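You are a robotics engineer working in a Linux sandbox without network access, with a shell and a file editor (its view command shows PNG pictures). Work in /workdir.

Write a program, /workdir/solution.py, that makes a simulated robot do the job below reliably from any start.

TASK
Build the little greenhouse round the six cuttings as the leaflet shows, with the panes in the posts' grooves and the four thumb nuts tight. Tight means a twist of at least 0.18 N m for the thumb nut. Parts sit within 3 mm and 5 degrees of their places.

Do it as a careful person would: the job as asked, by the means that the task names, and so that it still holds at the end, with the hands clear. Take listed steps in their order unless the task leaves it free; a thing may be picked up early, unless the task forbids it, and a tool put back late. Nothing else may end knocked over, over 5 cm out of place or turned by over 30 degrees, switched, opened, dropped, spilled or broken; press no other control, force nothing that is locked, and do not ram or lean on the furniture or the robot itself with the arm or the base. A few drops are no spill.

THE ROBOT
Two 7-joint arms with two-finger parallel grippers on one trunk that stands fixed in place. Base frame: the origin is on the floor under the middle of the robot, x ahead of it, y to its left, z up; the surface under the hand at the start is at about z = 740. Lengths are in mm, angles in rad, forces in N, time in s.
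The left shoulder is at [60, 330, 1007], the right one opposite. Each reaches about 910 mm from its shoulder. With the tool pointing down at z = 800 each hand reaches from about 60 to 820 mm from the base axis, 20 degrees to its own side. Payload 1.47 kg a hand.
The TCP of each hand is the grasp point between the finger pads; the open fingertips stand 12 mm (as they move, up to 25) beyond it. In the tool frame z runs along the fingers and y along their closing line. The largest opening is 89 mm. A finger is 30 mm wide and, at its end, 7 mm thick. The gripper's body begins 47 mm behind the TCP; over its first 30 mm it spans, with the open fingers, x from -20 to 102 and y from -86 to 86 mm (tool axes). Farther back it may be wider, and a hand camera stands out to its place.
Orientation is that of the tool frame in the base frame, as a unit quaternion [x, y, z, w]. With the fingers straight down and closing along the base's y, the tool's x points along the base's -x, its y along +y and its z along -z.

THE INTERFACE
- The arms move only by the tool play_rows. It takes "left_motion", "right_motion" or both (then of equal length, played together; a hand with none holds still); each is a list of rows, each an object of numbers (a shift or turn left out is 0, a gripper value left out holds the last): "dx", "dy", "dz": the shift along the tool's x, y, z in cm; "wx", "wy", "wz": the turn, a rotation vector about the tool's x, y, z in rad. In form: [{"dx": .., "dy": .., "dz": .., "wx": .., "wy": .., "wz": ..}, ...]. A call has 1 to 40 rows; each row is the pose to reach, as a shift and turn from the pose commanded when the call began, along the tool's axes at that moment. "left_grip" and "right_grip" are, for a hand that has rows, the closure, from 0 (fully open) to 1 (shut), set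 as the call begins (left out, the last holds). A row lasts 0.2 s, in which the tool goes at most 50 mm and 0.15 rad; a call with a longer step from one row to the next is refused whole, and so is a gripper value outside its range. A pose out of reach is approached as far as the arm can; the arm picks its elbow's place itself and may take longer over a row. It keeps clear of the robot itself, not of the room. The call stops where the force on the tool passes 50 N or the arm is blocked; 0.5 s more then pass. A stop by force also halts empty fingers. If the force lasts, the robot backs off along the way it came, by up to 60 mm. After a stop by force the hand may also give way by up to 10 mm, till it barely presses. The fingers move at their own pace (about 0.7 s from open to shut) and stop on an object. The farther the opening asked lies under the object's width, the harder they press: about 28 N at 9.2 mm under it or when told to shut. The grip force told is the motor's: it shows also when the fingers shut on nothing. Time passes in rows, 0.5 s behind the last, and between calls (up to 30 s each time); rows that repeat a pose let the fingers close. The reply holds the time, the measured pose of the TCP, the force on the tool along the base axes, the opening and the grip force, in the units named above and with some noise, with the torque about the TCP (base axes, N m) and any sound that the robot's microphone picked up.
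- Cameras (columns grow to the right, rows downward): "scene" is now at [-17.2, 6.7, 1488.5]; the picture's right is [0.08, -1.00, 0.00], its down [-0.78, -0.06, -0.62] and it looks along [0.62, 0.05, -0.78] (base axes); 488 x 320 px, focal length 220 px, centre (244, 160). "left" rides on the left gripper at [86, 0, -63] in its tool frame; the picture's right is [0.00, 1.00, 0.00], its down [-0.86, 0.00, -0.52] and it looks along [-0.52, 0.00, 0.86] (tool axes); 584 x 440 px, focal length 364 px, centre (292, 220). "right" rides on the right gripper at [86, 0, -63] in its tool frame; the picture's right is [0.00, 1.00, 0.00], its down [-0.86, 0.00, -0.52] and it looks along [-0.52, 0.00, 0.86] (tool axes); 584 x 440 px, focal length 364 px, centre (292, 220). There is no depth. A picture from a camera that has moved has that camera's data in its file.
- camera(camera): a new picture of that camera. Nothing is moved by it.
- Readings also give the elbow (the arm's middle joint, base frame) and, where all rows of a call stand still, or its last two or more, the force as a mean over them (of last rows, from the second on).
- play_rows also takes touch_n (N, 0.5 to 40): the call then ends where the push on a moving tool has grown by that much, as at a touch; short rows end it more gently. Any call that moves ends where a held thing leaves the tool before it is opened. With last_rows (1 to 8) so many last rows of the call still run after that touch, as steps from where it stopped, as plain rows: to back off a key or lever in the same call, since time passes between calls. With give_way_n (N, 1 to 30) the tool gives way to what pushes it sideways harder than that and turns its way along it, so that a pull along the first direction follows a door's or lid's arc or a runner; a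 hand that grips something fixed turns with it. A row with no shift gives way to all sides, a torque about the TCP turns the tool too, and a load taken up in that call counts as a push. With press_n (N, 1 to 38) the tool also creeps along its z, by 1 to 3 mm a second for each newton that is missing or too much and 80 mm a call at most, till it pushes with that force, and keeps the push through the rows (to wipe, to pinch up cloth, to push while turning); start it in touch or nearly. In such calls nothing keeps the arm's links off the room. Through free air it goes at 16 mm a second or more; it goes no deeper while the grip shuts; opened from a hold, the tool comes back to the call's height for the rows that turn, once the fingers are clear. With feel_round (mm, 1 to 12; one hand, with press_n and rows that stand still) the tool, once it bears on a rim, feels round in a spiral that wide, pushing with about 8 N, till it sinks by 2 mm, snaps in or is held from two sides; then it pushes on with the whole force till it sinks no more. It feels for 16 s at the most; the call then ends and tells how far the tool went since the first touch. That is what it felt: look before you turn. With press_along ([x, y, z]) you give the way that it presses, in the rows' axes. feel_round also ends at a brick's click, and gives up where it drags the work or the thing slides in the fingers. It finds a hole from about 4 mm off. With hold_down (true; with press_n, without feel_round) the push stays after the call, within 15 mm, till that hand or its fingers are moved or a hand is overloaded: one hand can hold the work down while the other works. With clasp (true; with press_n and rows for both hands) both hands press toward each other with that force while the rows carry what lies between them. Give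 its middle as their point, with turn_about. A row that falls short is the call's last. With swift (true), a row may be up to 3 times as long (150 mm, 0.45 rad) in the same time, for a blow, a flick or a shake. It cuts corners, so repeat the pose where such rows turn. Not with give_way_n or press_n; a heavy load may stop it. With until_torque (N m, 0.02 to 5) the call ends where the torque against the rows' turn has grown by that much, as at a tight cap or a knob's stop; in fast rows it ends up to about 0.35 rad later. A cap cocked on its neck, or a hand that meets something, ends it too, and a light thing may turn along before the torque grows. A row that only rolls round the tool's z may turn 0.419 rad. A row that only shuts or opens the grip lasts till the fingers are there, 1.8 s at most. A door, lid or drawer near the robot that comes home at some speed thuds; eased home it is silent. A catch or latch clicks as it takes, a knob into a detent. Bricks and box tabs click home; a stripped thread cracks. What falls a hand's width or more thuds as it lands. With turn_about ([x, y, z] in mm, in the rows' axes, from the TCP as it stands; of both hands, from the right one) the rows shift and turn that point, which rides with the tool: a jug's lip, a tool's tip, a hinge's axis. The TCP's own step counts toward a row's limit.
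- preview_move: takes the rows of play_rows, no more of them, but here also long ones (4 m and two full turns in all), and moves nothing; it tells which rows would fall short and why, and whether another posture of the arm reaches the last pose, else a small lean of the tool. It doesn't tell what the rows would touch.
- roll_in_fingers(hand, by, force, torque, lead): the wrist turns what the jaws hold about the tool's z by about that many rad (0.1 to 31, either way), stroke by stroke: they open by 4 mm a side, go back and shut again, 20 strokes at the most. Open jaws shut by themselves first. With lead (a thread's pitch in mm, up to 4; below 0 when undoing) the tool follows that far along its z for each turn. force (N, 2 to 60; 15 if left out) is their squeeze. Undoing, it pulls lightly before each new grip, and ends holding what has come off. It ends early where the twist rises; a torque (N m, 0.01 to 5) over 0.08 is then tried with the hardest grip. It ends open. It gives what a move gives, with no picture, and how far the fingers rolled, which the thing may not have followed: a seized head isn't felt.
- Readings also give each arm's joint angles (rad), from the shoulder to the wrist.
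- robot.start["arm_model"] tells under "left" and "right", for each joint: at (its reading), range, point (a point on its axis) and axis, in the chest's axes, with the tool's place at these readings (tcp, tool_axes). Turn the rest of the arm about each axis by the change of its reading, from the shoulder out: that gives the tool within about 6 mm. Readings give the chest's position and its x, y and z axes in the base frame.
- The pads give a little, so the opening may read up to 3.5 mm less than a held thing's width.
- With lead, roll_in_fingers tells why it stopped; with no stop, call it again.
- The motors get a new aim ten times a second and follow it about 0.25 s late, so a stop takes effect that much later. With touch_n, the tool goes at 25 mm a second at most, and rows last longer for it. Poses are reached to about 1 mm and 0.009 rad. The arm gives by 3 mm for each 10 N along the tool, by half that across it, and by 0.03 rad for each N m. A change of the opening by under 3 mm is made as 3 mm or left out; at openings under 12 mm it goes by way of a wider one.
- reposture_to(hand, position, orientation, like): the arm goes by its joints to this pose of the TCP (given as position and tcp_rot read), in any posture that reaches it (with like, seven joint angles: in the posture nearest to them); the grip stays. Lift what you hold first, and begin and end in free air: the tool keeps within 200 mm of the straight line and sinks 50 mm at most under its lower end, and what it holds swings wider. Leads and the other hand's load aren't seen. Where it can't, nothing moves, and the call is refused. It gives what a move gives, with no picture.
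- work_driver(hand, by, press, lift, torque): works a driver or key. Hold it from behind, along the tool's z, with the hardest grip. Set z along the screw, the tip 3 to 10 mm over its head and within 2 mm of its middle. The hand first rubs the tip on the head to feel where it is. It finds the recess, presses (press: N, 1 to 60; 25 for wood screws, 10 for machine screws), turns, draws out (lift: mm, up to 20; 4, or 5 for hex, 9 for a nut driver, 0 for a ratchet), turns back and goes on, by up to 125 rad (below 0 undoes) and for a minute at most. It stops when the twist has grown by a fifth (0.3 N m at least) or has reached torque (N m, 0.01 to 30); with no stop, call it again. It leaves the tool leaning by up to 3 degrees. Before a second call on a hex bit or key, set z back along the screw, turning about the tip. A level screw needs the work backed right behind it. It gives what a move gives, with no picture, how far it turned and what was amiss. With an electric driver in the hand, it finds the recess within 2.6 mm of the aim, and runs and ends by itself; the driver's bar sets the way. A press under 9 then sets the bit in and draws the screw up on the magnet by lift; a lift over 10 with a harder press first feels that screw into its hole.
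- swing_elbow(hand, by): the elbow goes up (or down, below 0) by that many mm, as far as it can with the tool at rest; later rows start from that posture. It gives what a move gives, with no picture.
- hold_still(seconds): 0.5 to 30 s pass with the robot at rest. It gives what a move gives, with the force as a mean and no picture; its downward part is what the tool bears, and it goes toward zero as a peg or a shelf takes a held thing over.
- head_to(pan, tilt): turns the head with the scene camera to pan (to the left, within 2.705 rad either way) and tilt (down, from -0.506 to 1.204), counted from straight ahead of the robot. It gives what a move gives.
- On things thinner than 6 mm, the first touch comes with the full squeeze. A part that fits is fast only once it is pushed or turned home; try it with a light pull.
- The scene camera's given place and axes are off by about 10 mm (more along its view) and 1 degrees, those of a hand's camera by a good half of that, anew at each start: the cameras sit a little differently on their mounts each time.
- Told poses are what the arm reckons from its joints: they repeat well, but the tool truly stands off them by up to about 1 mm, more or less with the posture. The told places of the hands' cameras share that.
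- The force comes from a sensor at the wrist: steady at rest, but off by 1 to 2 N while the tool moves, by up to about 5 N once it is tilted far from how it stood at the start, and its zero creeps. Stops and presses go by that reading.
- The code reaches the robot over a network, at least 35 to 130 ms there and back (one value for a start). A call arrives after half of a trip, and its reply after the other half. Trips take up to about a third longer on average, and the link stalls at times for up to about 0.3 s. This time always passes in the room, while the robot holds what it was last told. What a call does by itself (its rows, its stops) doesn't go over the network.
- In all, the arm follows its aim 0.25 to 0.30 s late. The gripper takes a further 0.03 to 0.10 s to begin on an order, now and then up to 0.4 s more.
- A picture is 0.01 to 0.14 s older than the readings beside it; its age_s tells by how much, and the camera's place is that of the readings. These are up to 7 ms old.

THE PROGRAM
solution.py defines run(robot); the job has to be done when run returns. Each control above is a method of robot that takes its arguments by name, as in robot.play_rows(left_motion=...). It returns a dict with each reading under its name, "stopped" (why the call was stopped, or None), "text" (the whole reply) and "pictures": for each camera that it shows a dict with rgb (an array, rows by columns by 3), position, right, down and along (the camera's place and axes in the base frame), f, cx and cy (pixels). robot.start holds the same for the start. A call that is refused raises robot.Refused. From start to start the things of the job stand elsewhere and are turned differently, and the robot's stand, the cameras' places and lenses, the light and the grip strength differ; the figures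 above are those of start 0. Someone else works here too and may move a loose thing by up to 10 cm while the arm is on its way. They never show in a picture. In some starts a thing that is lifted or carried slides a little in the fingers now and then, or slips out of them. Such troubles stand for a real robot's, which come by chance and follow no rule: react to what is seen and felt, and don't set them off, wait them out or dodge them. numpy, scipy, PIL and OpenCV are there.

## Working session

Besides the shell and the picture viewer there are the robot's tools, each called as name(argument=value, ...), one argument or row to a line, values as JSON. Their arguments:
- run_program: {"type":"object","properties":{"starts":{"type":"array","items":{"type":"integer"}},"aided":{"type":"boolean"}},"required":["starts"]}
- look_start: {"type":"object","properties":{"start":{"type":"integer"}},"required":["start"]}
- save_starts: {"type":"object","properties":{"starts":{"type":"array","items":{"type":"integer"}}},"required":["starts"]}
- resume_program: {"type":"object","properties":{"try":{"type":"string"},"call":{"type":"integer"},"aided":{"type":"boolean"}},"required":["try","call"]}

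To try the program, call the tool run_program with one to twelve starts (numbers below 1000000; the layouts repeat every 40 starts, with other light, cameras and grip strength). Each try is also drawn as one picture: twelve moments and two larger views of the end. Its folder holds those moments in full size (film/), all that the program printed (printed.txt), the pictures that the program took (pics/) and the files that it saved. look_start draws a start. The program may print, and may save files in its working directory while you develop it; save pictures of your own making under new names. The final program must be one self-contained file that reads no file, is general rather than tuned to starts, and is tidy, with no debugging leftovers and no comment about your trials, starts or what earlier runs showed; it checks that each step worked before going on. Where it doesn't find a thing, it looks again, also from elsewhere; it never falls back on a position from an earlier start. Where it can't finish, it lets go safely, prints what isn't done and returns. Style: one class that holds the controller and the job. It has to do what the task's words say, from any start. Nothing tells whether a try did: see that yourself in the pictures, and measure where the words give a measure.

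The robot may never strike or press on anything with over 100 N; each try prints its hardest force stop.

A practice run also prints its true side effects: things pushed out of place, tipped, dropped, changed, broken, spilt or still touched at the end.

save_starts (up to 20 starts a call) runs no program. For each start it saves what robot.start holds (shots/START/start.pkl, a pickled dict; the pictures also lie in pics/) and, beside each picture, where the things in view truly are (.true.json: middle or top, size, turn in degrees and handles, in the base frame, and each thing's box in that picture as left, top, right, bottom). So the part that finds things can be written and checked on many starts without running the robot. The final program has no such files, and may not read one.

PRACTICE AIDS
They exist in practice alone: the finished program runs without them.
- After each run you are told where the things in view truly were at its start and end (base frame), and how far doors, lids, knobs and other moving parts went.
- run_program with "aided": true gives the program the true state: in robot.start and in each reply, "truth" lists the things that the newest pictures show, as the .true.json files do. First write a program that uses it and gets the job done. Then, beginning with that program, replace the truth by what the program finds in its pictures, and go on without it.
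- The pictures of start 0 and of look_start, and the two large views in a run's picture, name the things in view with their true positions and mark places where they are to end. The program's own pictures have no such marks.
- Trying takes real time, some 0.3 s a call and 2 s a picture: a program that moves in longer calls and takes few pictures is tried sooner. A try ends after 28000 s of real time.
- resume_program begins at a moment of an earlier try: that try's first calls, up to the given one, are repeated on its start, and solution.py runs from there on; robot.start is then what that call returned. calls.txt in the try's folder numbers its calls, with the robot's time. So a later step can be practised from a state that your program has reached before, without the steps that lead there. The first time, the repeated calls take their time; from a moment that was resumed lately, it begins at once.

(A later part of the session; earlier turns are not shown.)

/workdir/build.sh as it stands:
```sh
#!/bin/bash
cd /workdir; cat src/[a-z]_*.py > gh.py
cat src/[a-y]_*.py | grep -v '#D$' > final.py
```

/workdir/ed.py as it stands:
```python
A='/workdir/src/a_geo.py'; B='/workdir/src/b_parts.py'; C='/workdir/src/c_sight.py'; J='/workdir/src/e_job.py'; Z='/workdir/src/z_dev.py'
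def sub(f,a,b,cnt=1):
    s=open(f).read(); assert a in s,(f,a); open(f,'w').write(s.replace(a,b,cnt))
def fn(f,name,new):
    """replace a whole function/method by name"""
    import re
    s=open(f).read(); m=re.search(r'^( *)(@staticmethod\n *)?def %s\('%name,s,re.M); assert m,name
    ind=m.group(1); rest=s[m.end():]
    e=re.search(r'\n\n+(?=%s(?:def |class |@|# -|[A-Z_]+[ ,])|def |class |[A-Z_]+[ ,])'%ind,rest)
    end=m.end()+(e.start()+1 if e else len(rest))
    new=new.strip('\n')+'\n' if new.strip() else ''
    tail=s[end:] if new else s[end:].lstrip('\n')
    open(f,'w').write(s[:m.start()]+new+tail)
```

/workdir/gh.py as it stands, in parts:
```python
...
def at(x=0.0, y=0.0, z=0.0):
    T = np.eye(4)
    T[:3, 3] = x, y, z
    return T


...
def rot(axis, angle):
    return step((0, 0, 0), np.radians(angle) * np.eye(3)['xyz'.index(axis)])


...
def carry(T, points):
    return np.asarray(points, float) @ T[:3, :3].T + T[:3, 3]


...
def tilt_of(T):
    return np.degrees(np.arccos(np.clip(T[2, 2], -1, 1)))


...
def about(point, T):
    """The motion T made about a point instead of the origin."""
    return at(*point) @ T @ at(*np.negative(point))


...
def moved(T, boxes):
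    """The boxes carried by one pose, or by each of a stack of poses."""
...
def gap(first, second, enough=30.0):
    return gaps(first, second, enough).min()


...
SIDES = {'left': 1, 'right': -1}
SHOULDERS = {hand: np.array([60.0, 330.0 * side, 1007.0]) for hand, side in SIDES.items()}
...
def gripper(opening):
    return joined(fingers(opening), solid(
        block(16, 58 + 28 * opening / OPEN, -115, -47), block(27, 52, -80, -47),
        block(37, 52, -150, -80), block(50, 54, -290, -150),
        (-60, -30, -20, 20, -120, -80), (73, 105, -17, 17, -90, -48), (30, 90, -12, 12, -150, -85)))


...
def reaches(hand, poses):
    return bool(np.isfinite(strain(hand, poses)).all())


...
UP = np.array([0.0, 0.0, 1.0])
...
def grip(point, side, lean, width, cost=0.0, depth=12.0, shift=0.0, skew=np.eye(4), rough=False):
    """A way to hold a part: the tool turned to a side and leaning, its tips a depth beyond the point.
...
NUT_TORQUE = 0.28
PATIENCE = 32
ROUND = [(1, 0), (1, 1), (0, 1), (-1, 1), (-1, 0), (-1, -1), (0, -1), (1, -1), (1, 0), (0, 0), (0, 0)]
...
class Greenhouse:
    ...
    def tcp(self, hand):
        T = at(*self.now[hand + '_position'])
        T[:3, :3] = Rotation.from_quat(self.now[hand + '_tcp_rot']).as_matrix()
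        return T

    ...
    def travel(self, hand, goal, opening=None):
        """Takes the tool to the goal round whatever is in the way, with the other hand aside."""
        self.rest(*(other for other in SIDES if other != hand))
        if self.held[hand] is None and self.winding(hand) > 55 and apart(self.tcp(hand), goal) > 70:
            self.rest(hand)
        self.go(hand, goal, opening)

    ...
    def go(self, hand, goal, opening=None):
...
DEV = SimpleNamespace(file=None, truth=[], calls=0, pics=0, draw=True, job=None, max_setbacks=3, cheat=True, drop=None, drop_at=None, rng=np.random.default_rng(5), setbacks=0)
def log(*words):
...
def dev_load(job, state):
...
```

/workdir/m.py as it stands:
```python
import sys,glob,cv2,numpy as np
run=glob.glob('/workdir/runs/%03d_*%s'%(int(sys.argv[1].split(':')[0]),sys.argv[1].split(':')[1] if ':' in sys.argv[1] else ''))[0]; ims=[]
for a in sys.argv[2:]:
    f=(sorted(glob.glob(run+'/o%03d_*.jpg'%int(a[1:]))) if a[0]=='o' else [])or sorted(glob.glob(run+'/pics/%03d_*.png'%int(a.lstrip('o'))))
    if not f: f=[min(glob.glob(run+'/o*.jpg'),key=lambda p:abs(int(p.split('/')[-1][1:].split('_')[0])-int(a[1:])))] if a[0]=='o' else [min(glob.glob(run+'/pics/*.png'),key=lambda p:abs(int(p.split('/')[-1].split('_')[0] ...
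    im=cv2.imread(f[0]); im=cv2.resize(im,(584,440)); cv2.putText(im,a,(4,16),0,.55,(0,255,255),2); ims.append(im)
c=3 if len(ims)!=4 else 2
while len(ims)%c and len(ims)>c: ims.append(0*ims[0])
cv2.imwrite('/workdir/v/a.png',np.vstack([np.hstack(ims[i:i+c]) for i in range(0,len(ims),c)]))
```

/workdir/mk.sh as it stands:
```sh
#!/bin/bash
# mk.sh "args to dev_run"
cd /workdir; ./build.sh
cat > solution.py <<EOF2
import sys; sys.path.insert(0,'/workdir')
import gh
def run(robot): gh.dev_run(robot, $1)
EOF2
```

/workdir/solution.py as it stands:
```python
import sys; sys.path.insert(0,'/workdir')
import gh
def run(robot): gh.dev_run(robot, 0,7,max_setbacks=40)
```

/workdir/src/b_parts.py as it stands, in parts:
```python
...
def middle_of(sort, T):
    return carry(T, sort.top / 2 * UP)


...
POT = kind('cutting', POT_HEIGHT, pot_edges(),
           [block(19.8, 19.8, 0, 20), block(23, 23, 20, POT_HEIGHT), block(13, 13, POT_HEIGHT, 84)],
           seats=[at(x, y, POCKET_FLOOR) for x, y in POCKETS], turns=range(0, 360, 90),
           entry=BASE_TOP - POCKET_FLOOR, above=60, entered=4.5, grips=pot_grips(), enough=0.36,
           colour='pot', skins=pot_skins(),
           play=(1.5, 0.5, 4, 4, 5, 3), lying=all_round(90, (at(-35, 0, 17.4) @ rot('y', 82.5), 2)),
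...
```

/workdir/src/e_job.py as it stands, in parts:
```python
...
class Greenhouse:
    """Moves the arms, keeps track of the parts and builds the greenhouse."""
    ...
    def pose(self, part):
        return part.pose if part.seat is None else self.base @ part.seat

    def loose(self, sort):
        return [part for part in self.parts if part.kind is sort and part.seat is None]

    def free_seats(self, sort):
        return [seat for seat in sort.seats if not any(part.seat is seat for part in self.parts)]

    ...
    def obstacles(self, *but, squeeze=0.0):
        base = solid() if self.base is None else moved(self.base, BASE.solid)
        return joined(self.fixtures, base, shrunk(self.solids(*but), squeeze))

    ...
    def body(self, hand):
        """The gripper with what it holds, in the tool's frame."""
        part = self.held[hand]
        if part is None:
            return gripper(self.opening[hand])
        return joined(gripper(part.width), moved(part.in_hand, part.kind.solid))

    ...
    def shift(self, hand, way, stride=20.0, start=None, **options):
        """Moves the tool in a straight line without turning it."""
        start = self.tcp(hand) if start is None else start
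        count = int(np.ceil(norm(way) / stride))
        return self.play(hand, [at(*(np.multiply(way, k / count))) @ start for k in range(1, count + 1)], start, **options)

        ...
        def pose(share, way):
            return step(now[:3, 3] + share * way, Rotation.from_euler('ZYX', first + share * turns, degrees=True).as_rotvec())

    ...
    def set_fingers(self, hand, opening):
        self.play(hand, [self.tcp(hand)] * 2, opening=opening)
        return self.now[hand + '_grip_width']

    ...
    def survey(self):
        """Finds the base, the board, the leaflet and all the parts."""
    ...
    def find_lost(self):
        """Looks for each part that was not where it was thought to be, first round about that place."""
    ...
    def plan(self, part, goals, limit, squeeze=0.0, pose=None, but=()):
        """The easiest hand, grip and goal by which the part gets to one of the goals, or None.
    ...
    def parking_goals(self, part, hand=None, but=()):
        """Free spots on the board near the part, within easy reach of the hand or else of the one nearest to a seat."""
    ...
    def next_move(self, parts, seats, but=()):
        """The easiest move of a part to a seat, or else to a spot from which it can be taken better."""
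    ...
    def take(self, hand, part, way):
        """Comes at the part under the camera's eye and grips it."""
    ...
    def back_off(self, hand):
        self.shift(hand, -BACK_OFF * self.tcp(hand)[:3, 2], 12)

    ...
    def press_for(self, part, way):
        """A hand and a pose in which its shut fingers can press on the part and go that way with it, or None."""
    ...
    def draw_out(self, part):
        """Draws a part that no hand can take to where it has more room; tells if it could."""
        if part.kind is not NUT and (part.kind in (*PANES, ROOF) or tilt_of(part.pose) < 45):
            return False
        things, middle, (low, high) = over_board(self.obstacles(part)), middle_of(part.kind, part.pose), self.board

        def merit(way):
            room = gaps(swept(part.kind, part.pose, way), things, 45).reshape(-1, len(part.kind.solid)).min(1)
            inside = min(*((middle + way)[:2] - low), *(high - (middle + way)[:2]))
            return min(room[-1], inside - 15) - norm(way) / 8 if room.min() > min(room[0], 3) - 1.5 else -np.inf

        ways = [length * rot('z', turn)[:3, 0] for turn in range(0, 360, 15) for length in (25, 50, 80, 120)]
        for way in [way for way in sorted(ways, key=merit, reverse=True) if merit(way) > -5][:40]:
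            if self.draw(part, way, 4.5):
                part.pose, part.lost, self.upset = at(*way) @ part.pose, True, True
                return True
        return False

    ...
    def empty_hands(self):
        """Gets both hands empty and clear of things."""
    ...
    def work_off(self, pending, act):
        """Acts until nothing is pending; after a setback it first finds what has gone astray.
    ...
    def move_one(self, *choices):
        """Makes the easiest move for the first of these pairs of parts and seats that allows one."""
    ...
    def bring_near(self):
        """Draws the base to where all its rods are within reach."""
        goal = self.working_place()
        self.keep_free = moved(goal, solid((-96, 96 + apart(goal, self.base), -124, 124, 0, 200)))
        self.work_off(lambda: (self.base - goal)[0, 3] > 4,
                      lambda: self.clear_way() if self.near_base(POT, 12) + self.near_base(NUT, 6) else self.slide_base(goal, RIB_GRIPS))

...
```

```bash
cd /workdir; cat > t39.py <<'EOF'
from ed import *
sub(J,'''            return min(room[-1], inside - 15) - norm(way) / 8 if room.min() > min(room[0], 3) - 1.5 else -np.inf
''','''            far = max(0, min(norm((middle + way - shoulder)[:2]) for shoulder in SHOULDERS.values()) - 700)
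            return min(room[-1], inside - 15) - norm(way) / 8 - far / 4 if room.min() > min(room[0], 3) - 1.5 else -np.inf
''',1)
sub(J,"if merit(way) > -5][:40]","if merit(way) > -25][:40]",1)
sub(J,"to where it has more room; tells","to where it has more room and is in better reach; tells",1)
EOF
python3 t39.py; ./build.sh; cat > t42.py <<'EOF'
from z import *
import time
class R: start={}; Refused=Exception
job=Greenhouse(R); dev_load(job,'runs/057_start420/end.pkl')
part=job.loose(POT)[0]
P=part.pose.copy(); mid=middle_of(POT,P)
def draw(part,way,f):
    ok=job.press_for(part,way); ok and print('draw',way); return ok
job.draw=draw
for x,y,yaw in ((815,-340,0),(860,-380,0),(840,-400,90),(740,-450,90),(760,-400,270)):
    part.pose=at(x,y)@rot('z',yaw)@at(-mid[0],-mid[1])@P; print('--',x,y,yaw)
    for k in range(3):
        t=time.time(); m=job.plan(part,job.parking_goals(part),60); print(m and (m.cost,m.way.lean,m.way.square,tilt_of(m.goal.pose),m.goal.pose[:3,3]),time.time()-t)
        if m or not job.draw_out(part): break
EOF
python3 t42.py
```

```text
-- 815 -340 0
None 15.274890899658203
draw [-35.36 -35.36   0.  ]
(np.float64(20.947530247418626), np.int64(100), False, np.float64(82.5), array([ 447.61, -396.29,  766.4 ])) 15.298637628555298
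-- 860 -380 0
(np.float64(25.515151860737802), np.int64(-120), False, np.float64(82.5), array([ 447.61, -466.29,  766.4 ])) 15.45154595375061
-- 840 -400 90
(np.float64(22.639816833077745), np.int64(-80), False, np.float64(82.5), array([ 465.11, -400.98,  766.4 ])) 14.603886604309082
-- 740 -450 90
None 14.626888751983643
draw [24.15  6.47  0.  ]
None 14.12234878540039
draw [ 6.47 24.15  0.  ]
None 16.224778652191162
draw [ -6.47 -24.15   0.  ]
-- 760 -400 270
None 16.45999574661255
draw [ 6.47 24.15  0.  ]
None 16.338567972183228
draw [ -6.47 -24.15   0.  ]
None 16.55561399459839
draw [ 6.47 24.15  0.  ]
```

```bash
cd /workdir; cat > t39.py <<'EOF'
from ed import *
sub(J,'''        for way in [way for way in sorted(ways, key=merit, reverse=True) if merit(way) > -25][:40]:
''','''        ways, goals = [way for way in sorted(ways, key=merit, reverse=True) if merit(way) > -25][:40], self.parking_goals(part)
        for way in itertools.chain((way for way in ways if self.plan(part, goals, 40, pose=at(*way) @ part.pose)), ways):
''',1)
sub(J,"to where it has more room and is in better reach; tells","to where one can, or else to where it has more room; tells",1)
EOF
python3 t39.py; ./build.sh; sed -i 's/((815,-340,0),(860,-380,0),(840,-400,90),(740,-450,90),(760,-400,270))/((740,-450,90),(760,-400,270))/; s/if m or not job.draw_out(part): break/t=time.time()\n        if m or not job.draw_out(part): break\n        print(time.time()-t)/' t42.py; python3 t42.py; grep -E "SETBACK|SLIP|TRUE|measure.*(nut|cutting) 0.[0-2]" runs/057_start4{17,23,26,38,41,43}/log.txt | grep -v "pane\|796.0" | cut -c15-170
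```

```text
-- 740 -450 90
None 16.289384365081787
draw [35.36 35.36  0.  ]
17.255589246749878
(np.float64(14.66498278097238), -80, True, np.float64(82.5), array([ 465.11, -400.98,  766.4 ])) 17.300610303878784
-- 760 -400 270
None 16.689861536026
draw [12.5  21.65  0.  ]
15.565186500549316
(np.float64(16.16707328573241), np.int64(90), True, np.float64(82.5), array([ 447.61, -396.29,  766.4 ])) 14.366549015045166
417/log.txt:84 169s  measure cutting 0.06 0.06 False [-0.04 -0.84 -0.02] err far
417/log.txt:84 169s SETBACK a cutting is not where it was
417/log.txt:89 179s TRUE [([534.0, -265.0, 791.0], -155.0, 0)]
423/log.txt:555 1096s  measure thumb nut 0.02 0.04 False [-4.16 0.15 0.04] err far
423/log.txt:555 1096s SETBACK a thumb nut is not where it was
423/log.txt:562 1108s TRUE [([399.0, -49.0, 755.0], -34.0, 0)]
426/log.txt:220 388s SLIP post [525.4 421.34 795.33] since 3.20 from [428.09 457.55 748.03]
426/log.txt:220 388s SETBACK a post slipped out
426/log.txt:226 396s TRUE [([484.0, 436.0, 809.0], 180.0, 0)]
426/log.txt:594 1318s SLIP thumb nut [596.49 333.05 765.86] since 6.30 from [469.54 291.82 748.76]
426/log.txt:594 1318s SETBACK a thumb nut slipped out
426/log.txt:600 1326s TRUE []
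426/log.txt:622 1362s SLIP thumb nut [607.08 328.42 764.57] since 4.00 from [573.27 325.4 748.56]
426/log.txt:622 1362s SETBACK a thumb nut slipped out
426/log.txt:628 1373s TRUE []
438/log.txt:310 539s  measure thumb nut 0.06 0.08 False [1.59 -1.64 -0.] err far
438/log.txt:310 539s SETBACK a thumb nut is not where it was
438/log.txt:318 556s TRUE []
438/log.txt:772 1823s  measure thumb nut 0.18 0.23 False [0.65 -0.01 1.] err far
438/log.txt:772 1823s SETBACK a thumb nut is not where it was
438/log.txt:776 1830s TRUE []
441/log.txt:158 284s  measure cutting 0.04 0.05 False [0.54 0.32 -0.] err far
441/log.txt:158 284s SETBACK a cutting is not where it was
441/log.txt:163 293s TRUE [([638.0, -326.0, 791.0], -107.0, 0)]
441/log.txt:655 1582s  measure thumb nut 0.13 0.16 False [-0.48 0.34 -0.02] err far
441/log.txt:655 1582s SETBACK a thumb nut is not where it was
441/log.txt:661 1596s TRUE []
443/log.txt:107 207s  measure cutting 0.06 0.07 False [-0.81 2.76 0.04] err far
443/log.txt:107 207s SETBACK a cutting is not where it was
443/log.txt:112 217s TRUE [([602.0, -401.0, 791.0], -102.0, 0)]
```

```bash
cd /workdir; grep -E "^(6[45][0-9]|6[6-9][0-9]) " runs/057_start441/log.txt | grep -E "move|measure|add|study|standing" | cut -c1-150; grep -E "^(7[6-9][0-9]|80[0-9]) " runs/057_start438/log.txt | grep -E "move|measure|add|study|standing" | cut -c1-150; python3 m.py 57:441 o655; cp v/a.png v/b.png; python3 m.py 57:438 o772; python3 -c "
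import cv2,numpy as np
cv2.imwrite('v/a.png',np.hstack([cv2.imread('v/b.png'),cv2.imread('v/a.png')]))"
```

```text
648 1566s move thumb nut right park 0 lean 0 5.06 2.00 [-85.26 175.63 -0.5] 0.02 [-85.01 -213.76 -0.57]
655 1582s  measure thumb nut 0.13 0.16 False [-0.48 0.34 -0.02] err far
672 1614s  standing thumb nut 0.87 True
672 1614s  add thumb nut True [-83.19 167.89 0.64] 0.02 err far
672 1614s move thumb nut left park 0 lean -10 6.39 2.00 [-83.19 167.89 0.64] 0.02 [-84.53 -213.77 0.19]
676 1624s  measure thumb nut 0.84 0.84 False [-0.17 -0.21 -0.02] err far
679 1628s  measure thumb nut 0.80 0.84 False [0.05 0.01 -0.2] err far
690 1652s  measure thumb nut 0.87 0.87 False [1.12 -0.49 0.14] err far
690 1652s move thumb nut right seat lean 0 3.15 0.00 [-84.79 -214.01 0.33] 0.07 [76.12 -102.18 127.19]
696 1665s  measure thumb nut 0.84 0.86 False [-1.66 -0.53 -0.3] err far
699 1669s  measure thumb nut 0.82 0.80 False [-0.01 -0.02 -0.08] err far
768 1786s move thumb nut right park 20 lean 20 10.03 4.00 [-206.35 8.15 3.81] 52.86 [-145.87 240.33 4.1]
772 1823s  measure thumb nut 0.18 0.23 False [0.65 -0.01 1.] err far
787 1848s  standing thumb nut 0.77 False
798 1868s  study thumb nut 5 [-204.54 14.63 11.03] 0.76 0.33
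798 1868s  add thumb nut True [-203.34 13.75 0.38] 5.34 err far
798 1868s move thumb nut right park 0 lean 0 2.74 1.00 [-203.34 13.75 0.38] 5.34 [-178.44 13.38 1.03]
803 1881s  measure thumb nut 0.79 0.82 False [0.55 0.84 0.12] err far
806 1885s  measure thumb nut 0.79 0.83 False [0.03 0.04 0.14] err far
```

View /workdir/v/a.png

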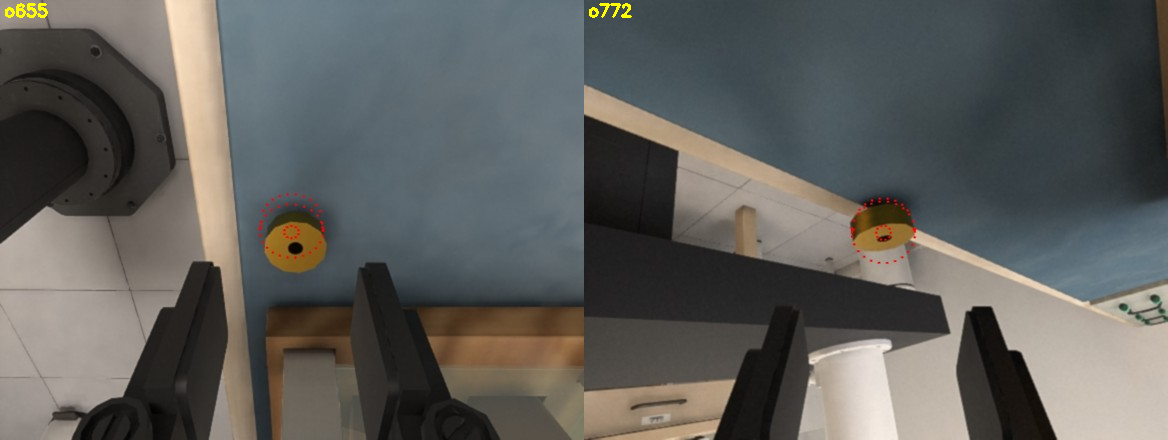

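```bash
cd /workdir; head -12 exp.py; cat >> exp.py <<'EOF'

def e16(job):
    job.survey(); job.bring_near()
    part=max(job.loose(POT),key=lambda p:p.pose[0,3])
    job.upset=False
    for _ in range(3):
        try:
            m=job.next_move([part],job.free_seats(POT)); h=m.hand
            job.take(h,part,m.way); break
        except Setback as e:
            log('test',e); job.empty_hands(); job.find_lost(); part=max(job.loose(POT),key=lambda p:p.pose[0,3])
    job.shift(h,50*UP,6)
    T=job.tcp(h); best=None
    for k in range(200):
        yaw=DEV.rng.uniform(-120,120); c=carry(T@part.in_hand,20*UP)
        G=at(*DEV.rng.uniform(-25,25,2),-20)@about(c,rot('z',yaw)@rot('y',42)@rot('z',-yaw))@T
        if reaches(h,G) and gap(moved(G,job.body(h)),job.obstacles())>4: best=G; break
    log('TEST yaw',yaw,best is not None)
    if best is not None: job.go(h,best)
    part.pose=job.tcp(h)@part.in_hand; job.held[h]=None; job.set_fingers(h,62); job.back_off(h)
    part.lost=job.upset=True
    job.work_off(lambda: any(tilt_of(p.pose)>30 for p in job.loose(POT)), lambda: job.move_one(([p for p in job.loose(POT) if tilt_of(p.pose)>30],job.free_seats(POT))))
EOF
./mk.sh "9,8,script='e16(job)',max_setbacks=6"
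```

```text
from gh import *
import gh
def truth(name,near):
    ts=[t for t in DEV.truth if name in t['name']]
    return min(ts,key=lambda t:norm(np.array(t['centre'])-near))
def drop(job,hand):
    part=job.held[hand]; job.held[hand]=None; part.pose=job.tcp(hand)@part.in_hand
    job.play(hand,[job.tcp(hand)]*2,opening=part.width+14); part.lost=True
    return part
def e1(job):
    mv=job.next_move(job.loose(SHORT_PANE),job.free_seats(SHORT_PANE)); hand,part=mv.hand,mv.part
    job.take(hand,part,mv.way); job.lift(hand)
```

run_program(
  starts=[420,417,426,429,436,441],
  aided=true,
)

```text
start 420: the program ran to its end; ended at 160 s after 88 calls; force stops 0; side effects: none; picture: runs/058_start420/film.png
truly, at the start (base frame, mm): cocoon cutting middle [424.0, -66.0, 791.0], turned 130.0 degrees; cocoon cutting middle [380.0, -396.0, 791.0], turned -75.0 degrees; cocoon cutting middle [458.0, -565.0, 785.0], turned 51.0 degrees; cocoon cutting middle [768.0, -355.0, 791.0], turned -70.0 degrees; cocoon cutting middle [435.0, -262.0, 791.0], turned 17.0 degrees; cocoon cutting middle [461.0, -385.0, 791.0], turned 106.0 degrees; corner post middle [430.0, 320.0, 799.0], turned 0.0 degrees; corner post middle [430.0, 258.0, 799.0], turned -180.0 degrees; corner post middle [430.0, 196.0, 799.0], turned -90.0 degrees; corner post middle [430.0, 134.0, 799.0], turned 90.0 degrees; long pane middle [685.0, -385.0, 796.0], turned -90.0 degrees; long pane middle [640.0, -385.0, 796.0], turned -90.0 degrees; short pane middle [595.0, -385.0, 796.0], turned -90.0 degrees; short pane middle [550.0, -385.0, 796.0], turned -90.0 degrees; greenhouse roof middle [585.0, 300.0, 765.0], turned 89.0 degrees; thumb nut middle [373.0, -225.0,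 755.0], turned -70.0 degrees
truly, at the end (base frame, mm): cocoon cutting middle [424.0, -66.0, 791.0], turned 130.0 degrees; cocoon cutting middle [380.0, -396.0, 791.0], turned -75.0 degrees; cocoon cutting middle [458.0, -565.0, 785.0], turned 51.0 degrees; cocoon cutting middle [750.0, -347.0, 791.0], turned -63.0 degrees; cocoon cutting middle [435.0, -262.0, 791.0], turned 17.0 degrees; cocoon cutting middle [461.0, -385.0, 791.0], turned 106.0 degrees; corner post middle [430.0, 320.0, 799.0], turned 0.0 degrees; corner post middle [430.0, 258.0, 799.0], turned -180.0 degrees; corner post middle [430.0, 196.0, 799.0], turned -90.0 degrees; corner post middle [430.0, 134.0, 799.0], turned 90.0 degrees; long pane middle [685.0, -385.0, 796.0], turned -90.0 degrees; long pane middle [640.0, -385.0, 796.0], turned -90.0 degrees; short pane middle [595.0, -385.0, 796.0], turned -90.0 degrees; short pane middle [550.0, -385.0, 796.0], turned -90.0 degrees; greenhouse roof middle [585.0, 300.0, 765.0], turned 89.0 degrees; thumb nut middle [373.0, -225.0, 755.0], turned -70.0 degrees
ok
calls 88

start 417: the program ran to its end; ended at 212 s after 109 calls; force stops 0; side effects: none; picture: runs/058_start417/film.png
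truly, at the start (base frame, mm): cocoon cutting middle [502.0, -66.0, 791.0], turned -27.0 degrees; cocoon cutting middle [772.0, -51.0, 791.0], turned 99.0 degrees; cocoon cutting middle [492.0, -304.0, 791.0], turned -153.0 degrees; cocoon cutting middle [683.0, -297.0, 791.0], turned -2.0 degrees; cocoon cutting middle [613.0, -73.0, 791.0], turned -153.0 degrees; cocoon cutting middle [867.0, -163.0, 791.0], turned 121.0 degrees; corner post middle [530.0, 520.0, 799.0], turned 0.0 degrees; corner post middle [530.0, 458.0, 799.0], turned -180.0 degrees; corner post middle [530.0, 396.0, 799.0], turned -90.0 degrees; corner post middle [530.0, 334.0, 799.0], turned 90.0 degrees; long pane middle [785.0, -185.0, 796.0], turned -90.0 degrees; long pane middle [740.0, -185.0, 796.0], turned -90.0 degrees; short pane middle [695.0, -185.0, 796.0], turned -90.0 degrees; short pane middle [650.0, -185.0, 796.0], turned -90.0 degrees; greenhouse roof middle [708.0, 510.0, 765.0], turned -16.0 degrees; thumb nut middle [681.0, 312.0, 755.0], turned -34.0 degrees
truly, at the end (base frame, mm): cocoon cutting middle [502.0, -66.0, 791.0], turned -27.0 degrees; cocoon cutting middle [772.0, -51.0, 791.0], turned 99.0 degrees; cocoon cutting middle [492.0, -304.0, 791.0], turned -153.0 degrees; cocoon cutting middle [683.0, -297.0, 791.0], turned -2.0 degrees; cocoon cutting middle [613.0, -73.0, 791.0], turned -153.0 degrees; cocoon cutting middle [889.0, -172.0, 791.0], turned 82.0 degrees; corner post middle [530.0, 520.0, 799.0], turned 0.0 degrees; corner post middle [530.0, 458.0, 799.0], turned -180.0 degrees; corner post middle [530.0, 396.0, 799.0], turned -90.0 degrees; corner post middle [530.0, 334.0, 799.0], turned 90.0 degrees; long pane middle [785.0, -185.0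, 796.0], turned -90.0 degrees; long pane middle [740.0, -185.0, 796.0], turned -90.0 degrees; short pane middle [695.0, -185.0, 796.0], turned -90.0 degrees; short pane middle [650.0, -185.0, 796.0], turned -90.0 degrees; greenhouse roof middle [708.0, 510.0, 765.0], turned -16.0 degrees; thumb nut middle [681.0, 312.0, 755.0], turned -34.0 degrees
ok
calls 109

start 426: the program ran to its end; ended at 204 s after 106 calls; force stops 0; side effects: none; picture: runs/058_start426/film.png
truly, at the start (base frame, mm): cocoon cutting middle [582.0, -65.0, 791.0], turned -176.0 degrees; cocoon cutting middle [424.0, -21.0, 791.0], turned 180.0 degrees; cocoon cutting middle [521.0, -362.0, 782.0], turned -161.0 degrees; cocoon cutting middle [388.0, -164.0, 791.0], turned 99.0 degrees; cocoon cutting middle [388.0, -261.0, 791.0], turned 128.0 degrees; cocoon cutting middle [781.0, -169.0, 791.0], turned -38.0 degrees; corner post middle [430.0, 520.0, 799.0], turned 0.0 degrees; corner post middle [430.0, 458.0, 799.0], turned -180.0 degrees; corner post middle [430.0, 396.0, 799.0], turned -90.0 degrees; corner post middle [430.0, 334.0, 799.0], turned 90.0 degrees; long pane middle [685.0, -185.0, 796.0], turned -90.0 degrees; long pane middle [640.0, -185.0, 796.0], turned -90.0 degrees; short pane middle [595.0, -185.0, 796.0], turned -90.0 degrees; short pane middle [550.0, -185.0, 796.0], turned -90.0 degrees; greenhouse roof middle [601.0, 491.0, 765.0], turned -127.0 degrees; thumb nut middle [351.0, 157.0, 748.0], turned 21.0 degrees
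truly, at the end (base frame, mm): cocoon cutting middle [582.0, -65.0, 791.0], turned -176.0 degrees; cocoon cutting middle [424.0, -21.0, 791.0], turned 180.0 degrees; cocoon cutting middle [521.0, -362.0, 782.0], turned -161.0 degrees; cocoon cutting middle [388.0, -164.0, 791.0], turned 99.0 degrees; cocoon cutting middle [388.0, -261.0, 791.0], turned 128.0 degrees; cocoon cutting middle [803.0, -161.0, 791.0], turned -39.0 degrees; corner post middle [430.0, 520.0, 799.0], turned 0.0 degrees; corner post middle [430.0, 458.0, 799.0], turned -180.0 degrees; corner post middle [430.0, 396.0, 799.0], turned -90.0 degrees; corner post middle [430.0, 334.0, 799.0], turned 90.0 degrees; long pane middle [685.0, -185.0, 796.0], turned -90.0 degrees; long pane middle [640.0, -185.0, 796.0], turned -90.0 degrees; short pane middle [595.0, -185.0, 796.0], turned -90.0 degrees; short pane middle [550.0, -185.0, 796.0], turned -90.0 degrees; greenhouse roof middle [601.0, 491.0, 765.0], turned -127.0 degrees; thumb nut middle [351.0, 157.0, 748.0], turned 21.0 degrees
ok
calls 106

start 429: the program ran to its end; ended at 210 s after 121 calls; force stops 0; side effects: none; picture: runs/058_start429/film.png
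truly, at the start (base frame, mm): cocoon cutting middle [494.0, 1.0, 791.0], turned 145.0 degrees; cocoon cutting middle [486.0, -289.0, 791.0], turned 55.0 degrees; cocoon cutting middle [698.0, -457.0, 791.0], turned 178.0 degrees; cocoon cutting middle [575.0, -231.0, 791.0], turned 99.0 degrees; cocoon cutting middle [879.0, -299.0, 791.0], turned -34.0 degrees; cocoon cutting middle [597.0, -463.0, 791.0], turned -55.0 degrees; corner post middle [530.0, 370.0, 799.0], turned 0.0 degrees; corner post middle [530.0, 308.0, 799.0], turned -180.0 degrees; corner post middle [530.0, 246.0, 799.0], turned -90.0 degrees; corner post middle [530.0, 184.0, 799.0], turned 90.0 degrees; long pane middle [785.0, -335.0, 796.0], turned -90.0 degrees; long pane middle [740.0, -335.0, 796.0], turned -90.0 degrees; short pane middle [695.0, -335.0, 796.0], turned -90.0 degrees; short pane middle [650.0, -335.0, 796.0], turned -90.0 degrees; greenhouse roof middle [695.0, 265.0, 765.0], turned -90.0 degrees; thumb nut middle [451.0, -117.0, 750.0], turned -163.0 degrees
truly, at the end (base frame, mm): cocoon cutting middle [585.0, -35.0, 805.0], turned -180.0 degrees; cocoon cutting middle [486.0, -289.0, 791.0], turned 55.0 degrees; cocoon cutting middle [698.0, -457.0, 791.0], turned 178.0 degrees; cocoon cutting middle [575.0, -231.0, 791.0], turned 99.0 degrees; cocoon cutting middle [900.0, -305.0, 791.0], turned -89.0 degrees; cocoon cutting middle [597.0, -463.0, 791.0], turned -55.0 degrees; corner post middle [530.0, 370.0, 799.0], turned 0.0 degrees; corner post middle [530.0, 308.0, 799.0], turned -180.0 degrees; corner post middle [530.0, 246.0, 799.0], turned -90.0 degrees; corner post middle [530.0, 184.0, 799.0], turned 90.0 degrees; long pane middle [785.0,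 -335.0, 796.0], turned -90.0 degrees; long pane middle [740.0, -335.0, 796.0], turned -90.0 degrees; short pane middle [695.0, -335.0, 796.0], turned -90.0 degrees; short pane middle [650.0, -335.0, 796.0], turned -90.0 degrees; greenhouse roof middle [695.0, 265.0, 765.0], turned -90.0 degrees; thumb nut middle [451.0, -117.0, 750.0], turned -163.0 degrees
ok
calls 121

start 436: the program ran to its end; ended at 392 s after 170 calls; force stops 0; side effects: none; picture: runs/058_start436/film.png
truly, at the start (base frame, mm): cocoon cutting middle [404.0, -443.0, 763.0], turned 178.0 degrees; cocoon cutting middle [541.0, -132.0, 791.0], turned 1.0 degrees; cocoon cutting middle [379.0, -195.0, 791.0], turned 169.0 degrees; cocoon cutting middle [379.0, -85.0, 791.0], turned -137.0 degrees; cocoon cutting middle [739.0, -306.0, 791.0], turned -163.0 degrees; cocoon cutting middle [488.0, -442.0, 763.0], turned 90.0 degrees; corner post middle [430.0, 470.0, 799.0], turned 0.0 degrees; corner post middle [430.0, 408.0, 799.0], turned -180.0 degrees; corner post middle [430.0, 346.0, 799.0], turned -90.0 degrees; corner post middle [430.0, 284.0, 799.0], turned 90.0 degrees; long pane middle [685.0, -235.0, 796.0], turned -90.0 degrees; long pane middle [640.0, -235.0, 796.0], turned -90.0 degrees; short pane middle [595.0, -235.0, 796.0], turned -90.0 degrees; short pane middle [550.0, -235.0, 796.0], turned -90.0 degrees; greenhouse roof middle [616.0, 451.0, 765.0], turned 49.0 degrees; thumb nut middle [658.0, 259.0, 755.0], turned -22.0 degrees
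truly, at the end (base frame, mm): cocoon cutting middle [482.0, -220.0, 791.0], turned -90.0 degrees; cocoon cutting middle [541.0, -132.0, 791.0], turned 1.0 degrees; cocoon cutting middle [468.0, -164.0, 791.0], turned -166.0 degrees; cocoon cutting middle [379.0, -85.0, 791.0], turned -137.0 degrees; cocoon cutting middle [752.0, -320.0, 791.0], turned -166.0 degrees; cocoon cutting middle [509.0, 276.0, 791.0], turned 0.0 degrees; corner post middle [430.0, 470.0, 799.0], turned 0.0 degrees; corner post middle [430.0, 408.0, 799.0], turned -180.0 degrees; corner post middle [430.0, 346.0, 799.0], turned -90.0 degrees; corner post middle [430.0, 284.0, 799.0], turned 90.0 degrees; long pane middle [685.0, -235.0, 796.0], turned -90.0 degrees; long pane middle [640.0, -235.0, 796.0], turned -90.0 degrees; short pane middle [595.0, -235.0, 796.0], turned -90.0 degrees; short pane middle [550.0, -235.0, 796.0], turned -90.0 degrees; greenhouse roof middle [616.0, 451.0, 765.0], turned 49.0 degrees; thumb nut middle [459.0, -90.0, 755.0], turned 64.0 degrees
ok
calls 170

start 441: the program ran to its end; ended at 393 s after 216 calls; force stops 0; side effects: none; picture: runs/058_start441/film.png
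truly, at the start (base frame, mm): cocoon cutting middle [556.0, -28.0, 791.0], turned 178.0 degrees; cocoon cutting middle [556.0, -329.0, 791.0], turned -105.0 degrees; cocoon cutting middle [721.0, -412.0, 791.0], turned 66.0 degrees; cocoon cutting middle [529.0, -484.0, 763.0], turned -94.0 degrees; cocoon cutting middle [640.0, -413.0, 791.0], turned -66.0 degrees; cocoon cutting middle [716.0, -160.0, 791.0], turned -36.0 degrees; corner post middle [580.0, 420.0, 799.0], turned 0.0 degrees; corner post middle [580.0, 358.0, 799.0], turned -180.0 degrees; corner post middle [580.0, 296.0, 799.0], turned -90.0 degrees; corner post middle [580.0, 234.0, 799.0], turned 90.0 degrees; long pane middle [835.0, -285.0, 796.0], turned -90.0 degrees; long pane middle [790.0, -285.0, 796.0], turned -90.0 degrees; short pane middle [745.0, -285.0, 796.0], turned -90.0 degrees; short pane middle [700.0, -285.0, 796.0], turned -90.0 degrees; greenhouse roof middle [757.0, 371.0, 765.0], turned 82.0 degrees; thumb nut middle [592.0, 150.0, 755.0], turned 94.0 degrees
truly, at the end (base frame, mm): cocoon cutting middle [590.0, 15.0, 805.0], turned -180.0 degrees; cocoon cutting middle [578.0, -385.0, 791.0], turned -102.0 degrees; cocoon cutting middle [683.0, -425.0, 772.0], turned 50.0 degrees; cocoon cutting middle [598.0, -195.0, 791.0], turned 0.0 degrees; cocoon cutting middle [640.0, -413.0, 791.0], turned -66.0 degrees; cocoon cutting middle [716.0, -160.0, 791.0], turned -36.0 degrees; corner post middle [580.0, 420.0, 799.0], turned 0.0 degrees; corner post middle [580.0, 358.0, 799.0], turned -180.0 degrees; corner post middle [580.0, 296.0, 799.0], turned -90.0 degrees; corner post middle [580.0, 234.0, 799.0], turned 90.0 degrees; long pane middle [835.0, -285.0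, 796.0], turned -90.0 degrees; long pane middle [790.0, -285.0, 796.0], turned -90.0 degrees; short pane middle [745.0, -285.0, 796.0], turned -90.0 degrees; short pane middle [700.0, -285.0, 796.0], turned -90.0 degrees; greenhouse roof middle [757.0, 371.0, 765.0], turned 82.0 degrees; thumb nut middle [536.0, 192.0, 755.0], turned 158.0 degrees
ok
calls 216
```

```bash
cd /workdir; grep -hE "TEST|test" runs/058_*/log.txt; grep -E "TEST" -A60 runs/058_start441/log.txt | grep -E "TEST|TRUE|add|study|standing|move|SETB|measure" | cut -c1-160
```

```text
90 176s TEST yaw 108.59 False
70 129s TEST yaw -75.20 True
85 158s TEST yaw -85.09 True
104 181s TEST yaw -81.22 False
80 156s TEST yaw -103.87 True
163 286s TEST yaw -95.27 True
163 286s TEST yaw -95.27 True
171 302s TRUE [([578.0, -385.0, 791.0], -102.0, 0), ([683.0, -425.0, 772.0], 50.0, 83)]
182 322s  standing cutting 0.71 True
182 322s  add cutting True [-41.84 -400.73 -0.42] 0.05 err [0. -0.7 -0.3] yaw -0 tilt 0/0
182 322s move cutting right park 82 lean -80 25.53 0.90 [-88.45 -458.69 7.93] 82.22 [13.32 -210.21 17.29]
186 338s  measure cutting 0.49 0.49 False [0.42 -0.35 -0.65] err [-0.1 -1.6 -2.4] yaw -0 tilt 84/83
189 342s  measure cutting 0.38 0.29 False [0.04 0.32 0.8] err [-0.5 -1.2 -0.9] yaw -1 tilt 83/83
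199 359s  measure cutting 0.56 0.59 False [0.06 -0.46 -0.9] err [-1.5 0.4 -1.9] yaw -1 tilt 84/83
199 359s move cutting left park 0 lean -50 20.26 0.90 [13.38 -210.67 16.4] 83.75 [-21.68 -210.21 -0.11]
203 373s  measure cutting 0.54 0.53 False [1.14 1.11 0.6] err [-0.3 0.8 -0.6] yaw 0 tilt 83/83
206 376s  measure cutting 0.53 0.64 False [0.06 -0.15 0.4] err [-0.2 0.8 -0.2] yaw -0 tilt 83/83
216 393s  measure cutting 0.60 0.59 False [1.41 -0.53 0.29] err [1.6 0. 0.3] yaw -0 tilt 0/0
```

```bash
cd /workdir; cat >> exp.py <<'EOF'

def e17(job):
    job.survey()
    part=max(job.loose(POT),key=lambda p:p.pose[0,3]); c=part.pose[:3,3]; done=False
    for k in range(600):
        d=rot('z',DEV.rng.uniform(-100,100))[:3,0]
        T=grip(c-d*42+62*UP,DEV.rng.uniform(0,360),DEV.rng.uniform(0,40),0,depth=0).tool
        path=np.array([at(z=50)@T,T,at(*(d*72))@T,at(*(d*72+50*UP))@T])
        for h in SIDES:
            if reaches(h,path) and gap(moved(path,gripper(0)),job.obstacles(part))>4 and gap(moved(path[:2],gripper(0)),job.obstacles())>2:
                job.travel(h,path[0],0); job.shift(h,-50*UP,10); job.shift(h,d*72,12); job.shift(h,50*UP,10); done=True; break
        if done: break
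    log('TEST',done,d)
    part.pose=at(*(d*30))@part.pose; part.lost=job.upset=True
    far=lambda:[p for p in job.loose(POT) if tilt_of(p.pose)>30 and (p.parked or p.pose[0,3]>job.base[0,3])]
    job.work_off(far, lambda: job.move_one((far(),job.free_seats(POT))))
EOF
./mk.sh "9,8,script='e17(job)',max_setbacks=6"; sed -i 's/^PATIENCE = 32/PATIENCE = 8/' gh.py
```

```text
(no output)
```

run_program(
  starts=[420,417,426,429,436],
  aided=true,
)

```text
start 420: the program ran to its end; ended at 155 s after 83 calls; force stops 0; side effects: none; picture: runs/059_start420/film.png
truly, at the start (base frame, mm): cocoon cutting middle [424.0, -66.0, 791.0], turned 130.0 degrees; cocoon cutting middle [380.0, -396.0, 791.0], turned -75.0 degrees; cocoon cutting middle [458.0, -565.0, 785.0], turned 51.0 degrees; cocoon cutting middle [768.0, -355.0, 791.0], turned -70.0 degrees; cocoon cutting middle [435.0, -262.0, 791.0], turned 17.0 degrees; cocoon cutting middle [461.0, -385.0, 791.0], turned 106.0 degrees; corner post middle [430.0, 320.0, 799.0], turned 0.0 degrees; corner post middle [430.0, 258.0, 799.0], turned -180.0 degrees; corner post middle [430.0, 196.0, 799.0], turned -90.0 degrees; corner post middle [430.0, 134.0, 799.0], turned 90.0 degrees; long pane middle [685.0, -385.0, 796.0], turned -90.0 degrees; long pane middle [640.0, -385.0, 796.0], turned -90.0 degrees; short pane middle [595.0, -385.0, 796.0], turned -90.0 degrees; short pane middle [550.0, -385.0, 796.0], turned -90.0 degrees; greenhouse roof middle [585.0, 300.0, 765.0], turned 89.0 degrees; thumb nut middle [373.0, -225.0, 755.0], turned -70.0 degrees
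truly, at the end (base frame, mm): cocoon cutting middle [424.0, -66.0, 791.0], turned 130.0 degrees; cocoon cutting middle [380.0, -396.0, 791.0], turned -75.0 degrees; cocoon cutting middle [458.0, -565.0, 785.0], turned 51.0 degrees; cocoon cutting middle [805.0, -388.0, 791.0], turned -76.0 degrees; cocoon cutting middle [435.0, -262.0, 791.0], turned 17.0 degrees; cocoon cutting middle [461.0, -385.0, 791.0], turned 106.0 degrees; corner post middle [430.0, 320.0, 799.0], turned 0.0 degrees; corner post middle [430.0, 258.0, 799.0], turned -180.0 degrees; corner post middle [430.0, 196.0, 799.0], turned -90.0 degrees; corner post middle [430.0, 134.0, 799.0], turned 90.0 degrees; long pane middle [685.0, -385.0, 796.0], turned -90.0 degrees; long pane middle [640.0, -385.0, 796.0], turned -90.0 degrees; short pane middle [595.0, -385.0, 796.0], turned -90.0 degrees; short pane middle [550.0, -385.0, 796.0], turned -90.0 degrees; greenhouse roof middle [585.0, 300.0, 765.0], turned 89.0 degrees; thumb nut middle [373.0, -225.0, 755.0], turned -70.0 degrees
ok
calls 83

start 417: the program ran to its end; ended at 137 s after 68 calls; force stops 0; side effects: none; picture: runs/059_start417/film.png
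truly, at the start (base frame, mm): cocoon cutting middle [502.0, -66.0, 791.0], turned -27.0 degrees; cocoon cutting middle [772.0, -51.0, 791.0], turned 99.0 degrees; cocoon cutting middle [492.0, -304.0, 791.0], turned -153.0 degrees; cocoon cutting middle [683.0, -297.0, 791.0], turned -2.0 degrees; cocoon cutting middle [613.0, -73.0, 791.0], turned -153.0 degrees; cocoon cutting middle [867.0, -163.0, 791.0], turned 121.0 degrees; corner post middle [530.0, 520.0, 799.0], turned 0.0 degrees; corner post middle [530.0, 458.0, 799.0], turned -180.0 degrees; corner post middle [530.0, 396.0, 799.0], turned -90.0 degrees; corner post middle [530.0, 334.0, 799.0], turned 90.0 degrees; long pane middle [785.0, -185.0, 796.0], turned -90.0 degrees; long pane middle [740.0, -185.0, 796.0], turned -90.0 degrees; short pane middle [695.0, -185.0, 796.0], turned -90.0 degrees; short pane middle [650.0, -185.0, 796.0], turned -90.0 degrees; greenhouse roof middle [708.0, 510.0, 765.0], turned -16.0 degrees; thumb nut middle [681.0, 312.0, 755.0], turned -34.0 degrees
truly, at the end (base frame, mm): cocoon cutting middle [502.0, -66.0, 791.0], turned -27.0 degrees; cocoon cutting middle [772.0, -51.0, 791.0], turned 99.0 degrees; cocoon cutting middle [492.0, -304.0, 791.0], turned -153.0 degrees; cocoon cutting middle [683.0, -297.0, 791.0], turned -2.0 degrees; cocoon cutting middle [613.0, -73.0, 791.0], turned -153.0 degrees; cocoon cutting middle [867.0, -163.0, 791.0], turned 121.0 degrees; corner post middle [530.0, 520.0, 799.0], turned 0.0 degrees; corner post middle [530.0, 458.0, 799.0], turned -180.0 degrees; corner post middle [530.0, 396.0, 799.0], turned -90.0 degrees; corner post middle [530.0, 334.0, 799.0], turned 90.0 degrees; long pane middle [785.0, -185.0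, 796.0], turned -90.0 degrees; long pane middle [740.0, -185.0, 796.0], turned -90.0 degrees; short pane middle [695.0, -185.0, 796.0], turned -90.0 degrees; short pane middle [650.0, -185.0, 796.0], turned -90.0 degrees; greenhouse roof middle [708.0, 510.0, 765.0], turned -16.0 degrees; thumb nut middle [681.0, 312.0, 755.0], turned -34.0 degrees
ok
calls 68

start 426: the program ran to its end; ended at 180 s after 96 calls; force stops 0; side effects: none; picture: runs/059_start426/film.png
truly, at the start (base frame, mm): cocoon cutting middle [582.0, -65.0, 791.0], turned -176.0 degrees; cocoon cutting middle [424.0, -21.0, 791.0], turned 180.0 degrees; cocoon cutting middle [521.0, -362.0, 782.0], turned -161.0 degrees; cocoon cutting middle [388.0, -164.0, 791.0], turned 99.0 degrees; cocoon cutting middle [388.0, -261.0, 791.0], turned 128.0 degrees; cocoon cutting middle [781.0, -169.0, 791.0], turned -38.0 degrees; corner post middle [430.0, 520.0, 799.0], turned 0.0 degrees; corner post middle [430.0, 458.0, 799.0], turned -180.0 degrees; corner post middle [430.0, 396.0, 799.0], turned -90.0 degrees; corner post middle [430.0, 334.0, 799.0], turned 90.0 degrees; long pane middle [685.0, -185.0, 796.0], turned -90.0 degrees; long pane middle [640.0, -185.0, 796.0], turned -90.0 degrees; short pane middle [595.0, -185.0, 796.0], turned -90.0 degrees; short pane middle [550.0, -185.0, 796.0], turned -90.0 degrees; greenhouse roof middle [601.0, 491.0, 765.0], turned -127.0 degrees; thumb nut middle [351.0, 157.0, 748.0], turned 21.0 degrees
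truly, at the end (base frame, mm): cocoon cutting middle [582.0, -65.0, 791.0], turned -176.0 degrees; cocoon cutting middle [424.0, -21.0, 791.0], turned 180.0 degrees; cocoon cutting middle [521.0, -362.0, 782.0], turned -161.0 degrees; cocoon cutting middle [388.0, -164.0, 791.0], turned 99.0 degrees; cocoon cutting middle [388.0, -261.0, 791.0], turned 128.0 degrees; cocoon cutting middle [813.0, -202.0, 791.0], turned -45.0 degrees; corner post middle [430.0, 520.0, 799.0], turned 0.0 degrees; corner post middle [430.0, 458.0, 799.0], turned -180.0 degrees; corner post middle [430.0, 396.0, 799.0], turned -90.0 degrees; corner post middle [430.0, 334.0, 799.0], turned 90.0 degrees; long pane middle [685.0, -185.0, 796.0], turned -90.0 degrees; long pane middle [640.0, -185.0, 796.0], turned -90.0 degrees; short pane middle [595.0, -185.0, 796.0], turned -90.0 degrees; short pane middle [550.0, -185.0, 796.0], turned -90.0 degrees; greenhouse roof middle [601.0, 491.0, 765.0], turned -127.0 degrees; thumb nut middle [351.0, 157.0, 748.0], turned 21.0 degrees
ok
calls 96

start 429: the program ran to its end; ended at 153 s after 82 calls; force stops 0; side effects: none; picture: runs/059_start429/film.png
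truly, at the start (base frame, mm): cocoon cutting middle [494.0, 1.0, 791.0], turned 145.0 degrees; cocoon cutting middle [486.0, -289.0, 791.0], turned 55.0 degrees; cocoon cutting middle [698.0, -457.0, 791.0], turned 178.0 degrees; cocoon cutting middle [575.0, -231.0, 791.0], turned 99.0 degrees; cocoon cutting middle [879.0, -299.0, 791.0], turned -34.0 degrees; cocoon cutting middle [597.0, -463.0, 791.0], turned -55.0 degrees; corner post middle [530.0, 370.0, 799.0], turned 0.0 degrees; corner post middle [530.0, 308.0, 799.0], turned -180.0 degrees; corner post middle [530.0, 246.0, 799.0], turned -90.0 degrees; corner post middle [530.0, 184.0, 799.0], turned 90.0 degrees; long pane middle [785.0, -335.0, 796.0], turned -90.0 degrees; long pane middle [740.0, -335.0, 796.0], turned -90.0 degrees; short pane middle [695.0, -335.0, 796.0], turned -90.0 degrees; short pane middle [650.0, -335.0, 796.0], turned -90.0 degrees; greenhouse roof middle [695.0, 265.0, 765.0], turned -90.0 degrees; thumb nut middle [451.0, -117.0, 750.0], turned -163.0 degrees
truly, at the end (base frame, mm): cocoon cutting middle [494.0, 1.0, 791.0], turned 145.0 degrees; cocoon cutting middle [486.0, -289.0, 791.0], turned 55.0 degrees; cocoon cutting middle [698.0, -457.0, 791.0], turned 178.0 degrees; cocoon cutting middle [575.0, -231.0, 791.0], turned 99.0 degrees; cocoon cutting middle [911.0, -332.0, 791.0], turned -33.0 degrees; cocoon cutting middle [597.0, -463.0, 791.0], turned -55.0 degrees; corner post middle [530.0, 370.0, 799.0], turned 0.0 degrees; corner post middle [530.0, 308.0, 799.0], turned -180.0 degrees; corner post middle [530.0, 246.0, 799.0], turned -90.0 degrees; corner post middle [530.0, 184.0, 799.0], turned 90.0 degrees; long pane middle [785.0, -335.0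, 796.0], turned -90.0 degrees; long pane middle [740.0, -335.0, 796.0], turned -90.0 degrees; short pane middle [695.0, -335.0, 796.0], turned -90.0 degrees; short pane middle [650.0, -335.0, 796.0], turned -90.0 degrees; greenhouse roof middle [695.0, 265.0, 765.0], turned -90.0 degrees; thumb nut middle [451.0, -117.0, 750.0], turned -163.0 degrees
ok
calls 82

start 436: the program ran to its end; ended at 187 s after 94 calls; force stops 0; side effects: none; picture: runs/059_start436/film.png
truly, at the start (base frame, mm): cocoon cutting middle [404.0, -443.0, 763.0], turned 178.0 degrees; cocoon cutting middle [541.0, -132.0, 791.0], turned 1.0 degrees; cocoon cutting middle [379.0, -195.0, 791.0], turned 169.0 degrees; cocoon cutting middle [379.0, -85.0, 791.0], turned -137.0 degrees; cocoon cutting middle [739.0, -306.0, 791.0], turned -163.0 degrees; cocoon cutting middle [488.0, -442.0, 763.0], turned 90.0 degrees; corner post middle [430.0, 470.0, 799.0], turned 0.0 degrees; corner post middle [430.0, 408.0, 799.0], turned -180.0 degrees; corner post middle [430.0, 346.0, 799.0], turned -90.0 degrees; corner post middle [430.0, 284.0, 799.0], turned 90.0 degrees; long pane middle [685.0, -235.0, 796.0], turned -90.0 degrees; long pane middle [640.0, -235.0, 796.0], turned -90.0 degrees; short pane middle [595.0, -235.0, 796.0], turned -90.0 degrees; short pane middle [550.0, -235.0, 796.0], turned -90.0 degrees; greenhouse roof middle [616.0, 451.0, 765.0], turned 49.0 degrees; thumb nut middle [658.0, 259.0, 755.0], turned -22.0 degrees
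truly, at the end (base frame, mm): cocoon cutting middle [404.0, -443.0, 763.0], turned 178.0 degrees; cocoon cutting middle [541.0, -132.0, 791.0], turned 1.0 degrees; cocoon cutting middle [379.0, -195.0, 791.0], turned 169.0 degrees; cocoon cutting middle [379.0, -85.0, 791.0], turned -137.0 degrees; cocoon cutting middle [762.0, -344.0, 791.0], turned -166.0 degrees; cocoon cutting middle [488.0, -442.0, 763.0], turned 90.0 degrees; corner post middle [430.0, 470.0, 799.0], turned 0.0 degrees; corner post middle [430.0, 408.0, 799.0], turned -180.0 degrees; corner post middle [430.0, 346.0, 799.0], turned -90.0 degrees; corner post middle [430.0, 284.0, 799.0], turned 90.0 degrees; long pane middle [685.0, -235.0, 796.0], turned -90.0 degrees; long pane middle [640.0, -235.0, 796.0], turned -90.0 degrees; short pane middle [595.0, -235.0, 796.0], turned -90.0 degrees; short pane middle [550.0, -235.0, 796.0], turned -90.0 degrees; greenhouse roof middle [616.0, 451.0, 765.0], turned 49.0 degrees; thumb nut middle [658.0, 259.0, 755.0], turned -22.0 degrees
ok
calls 94
```

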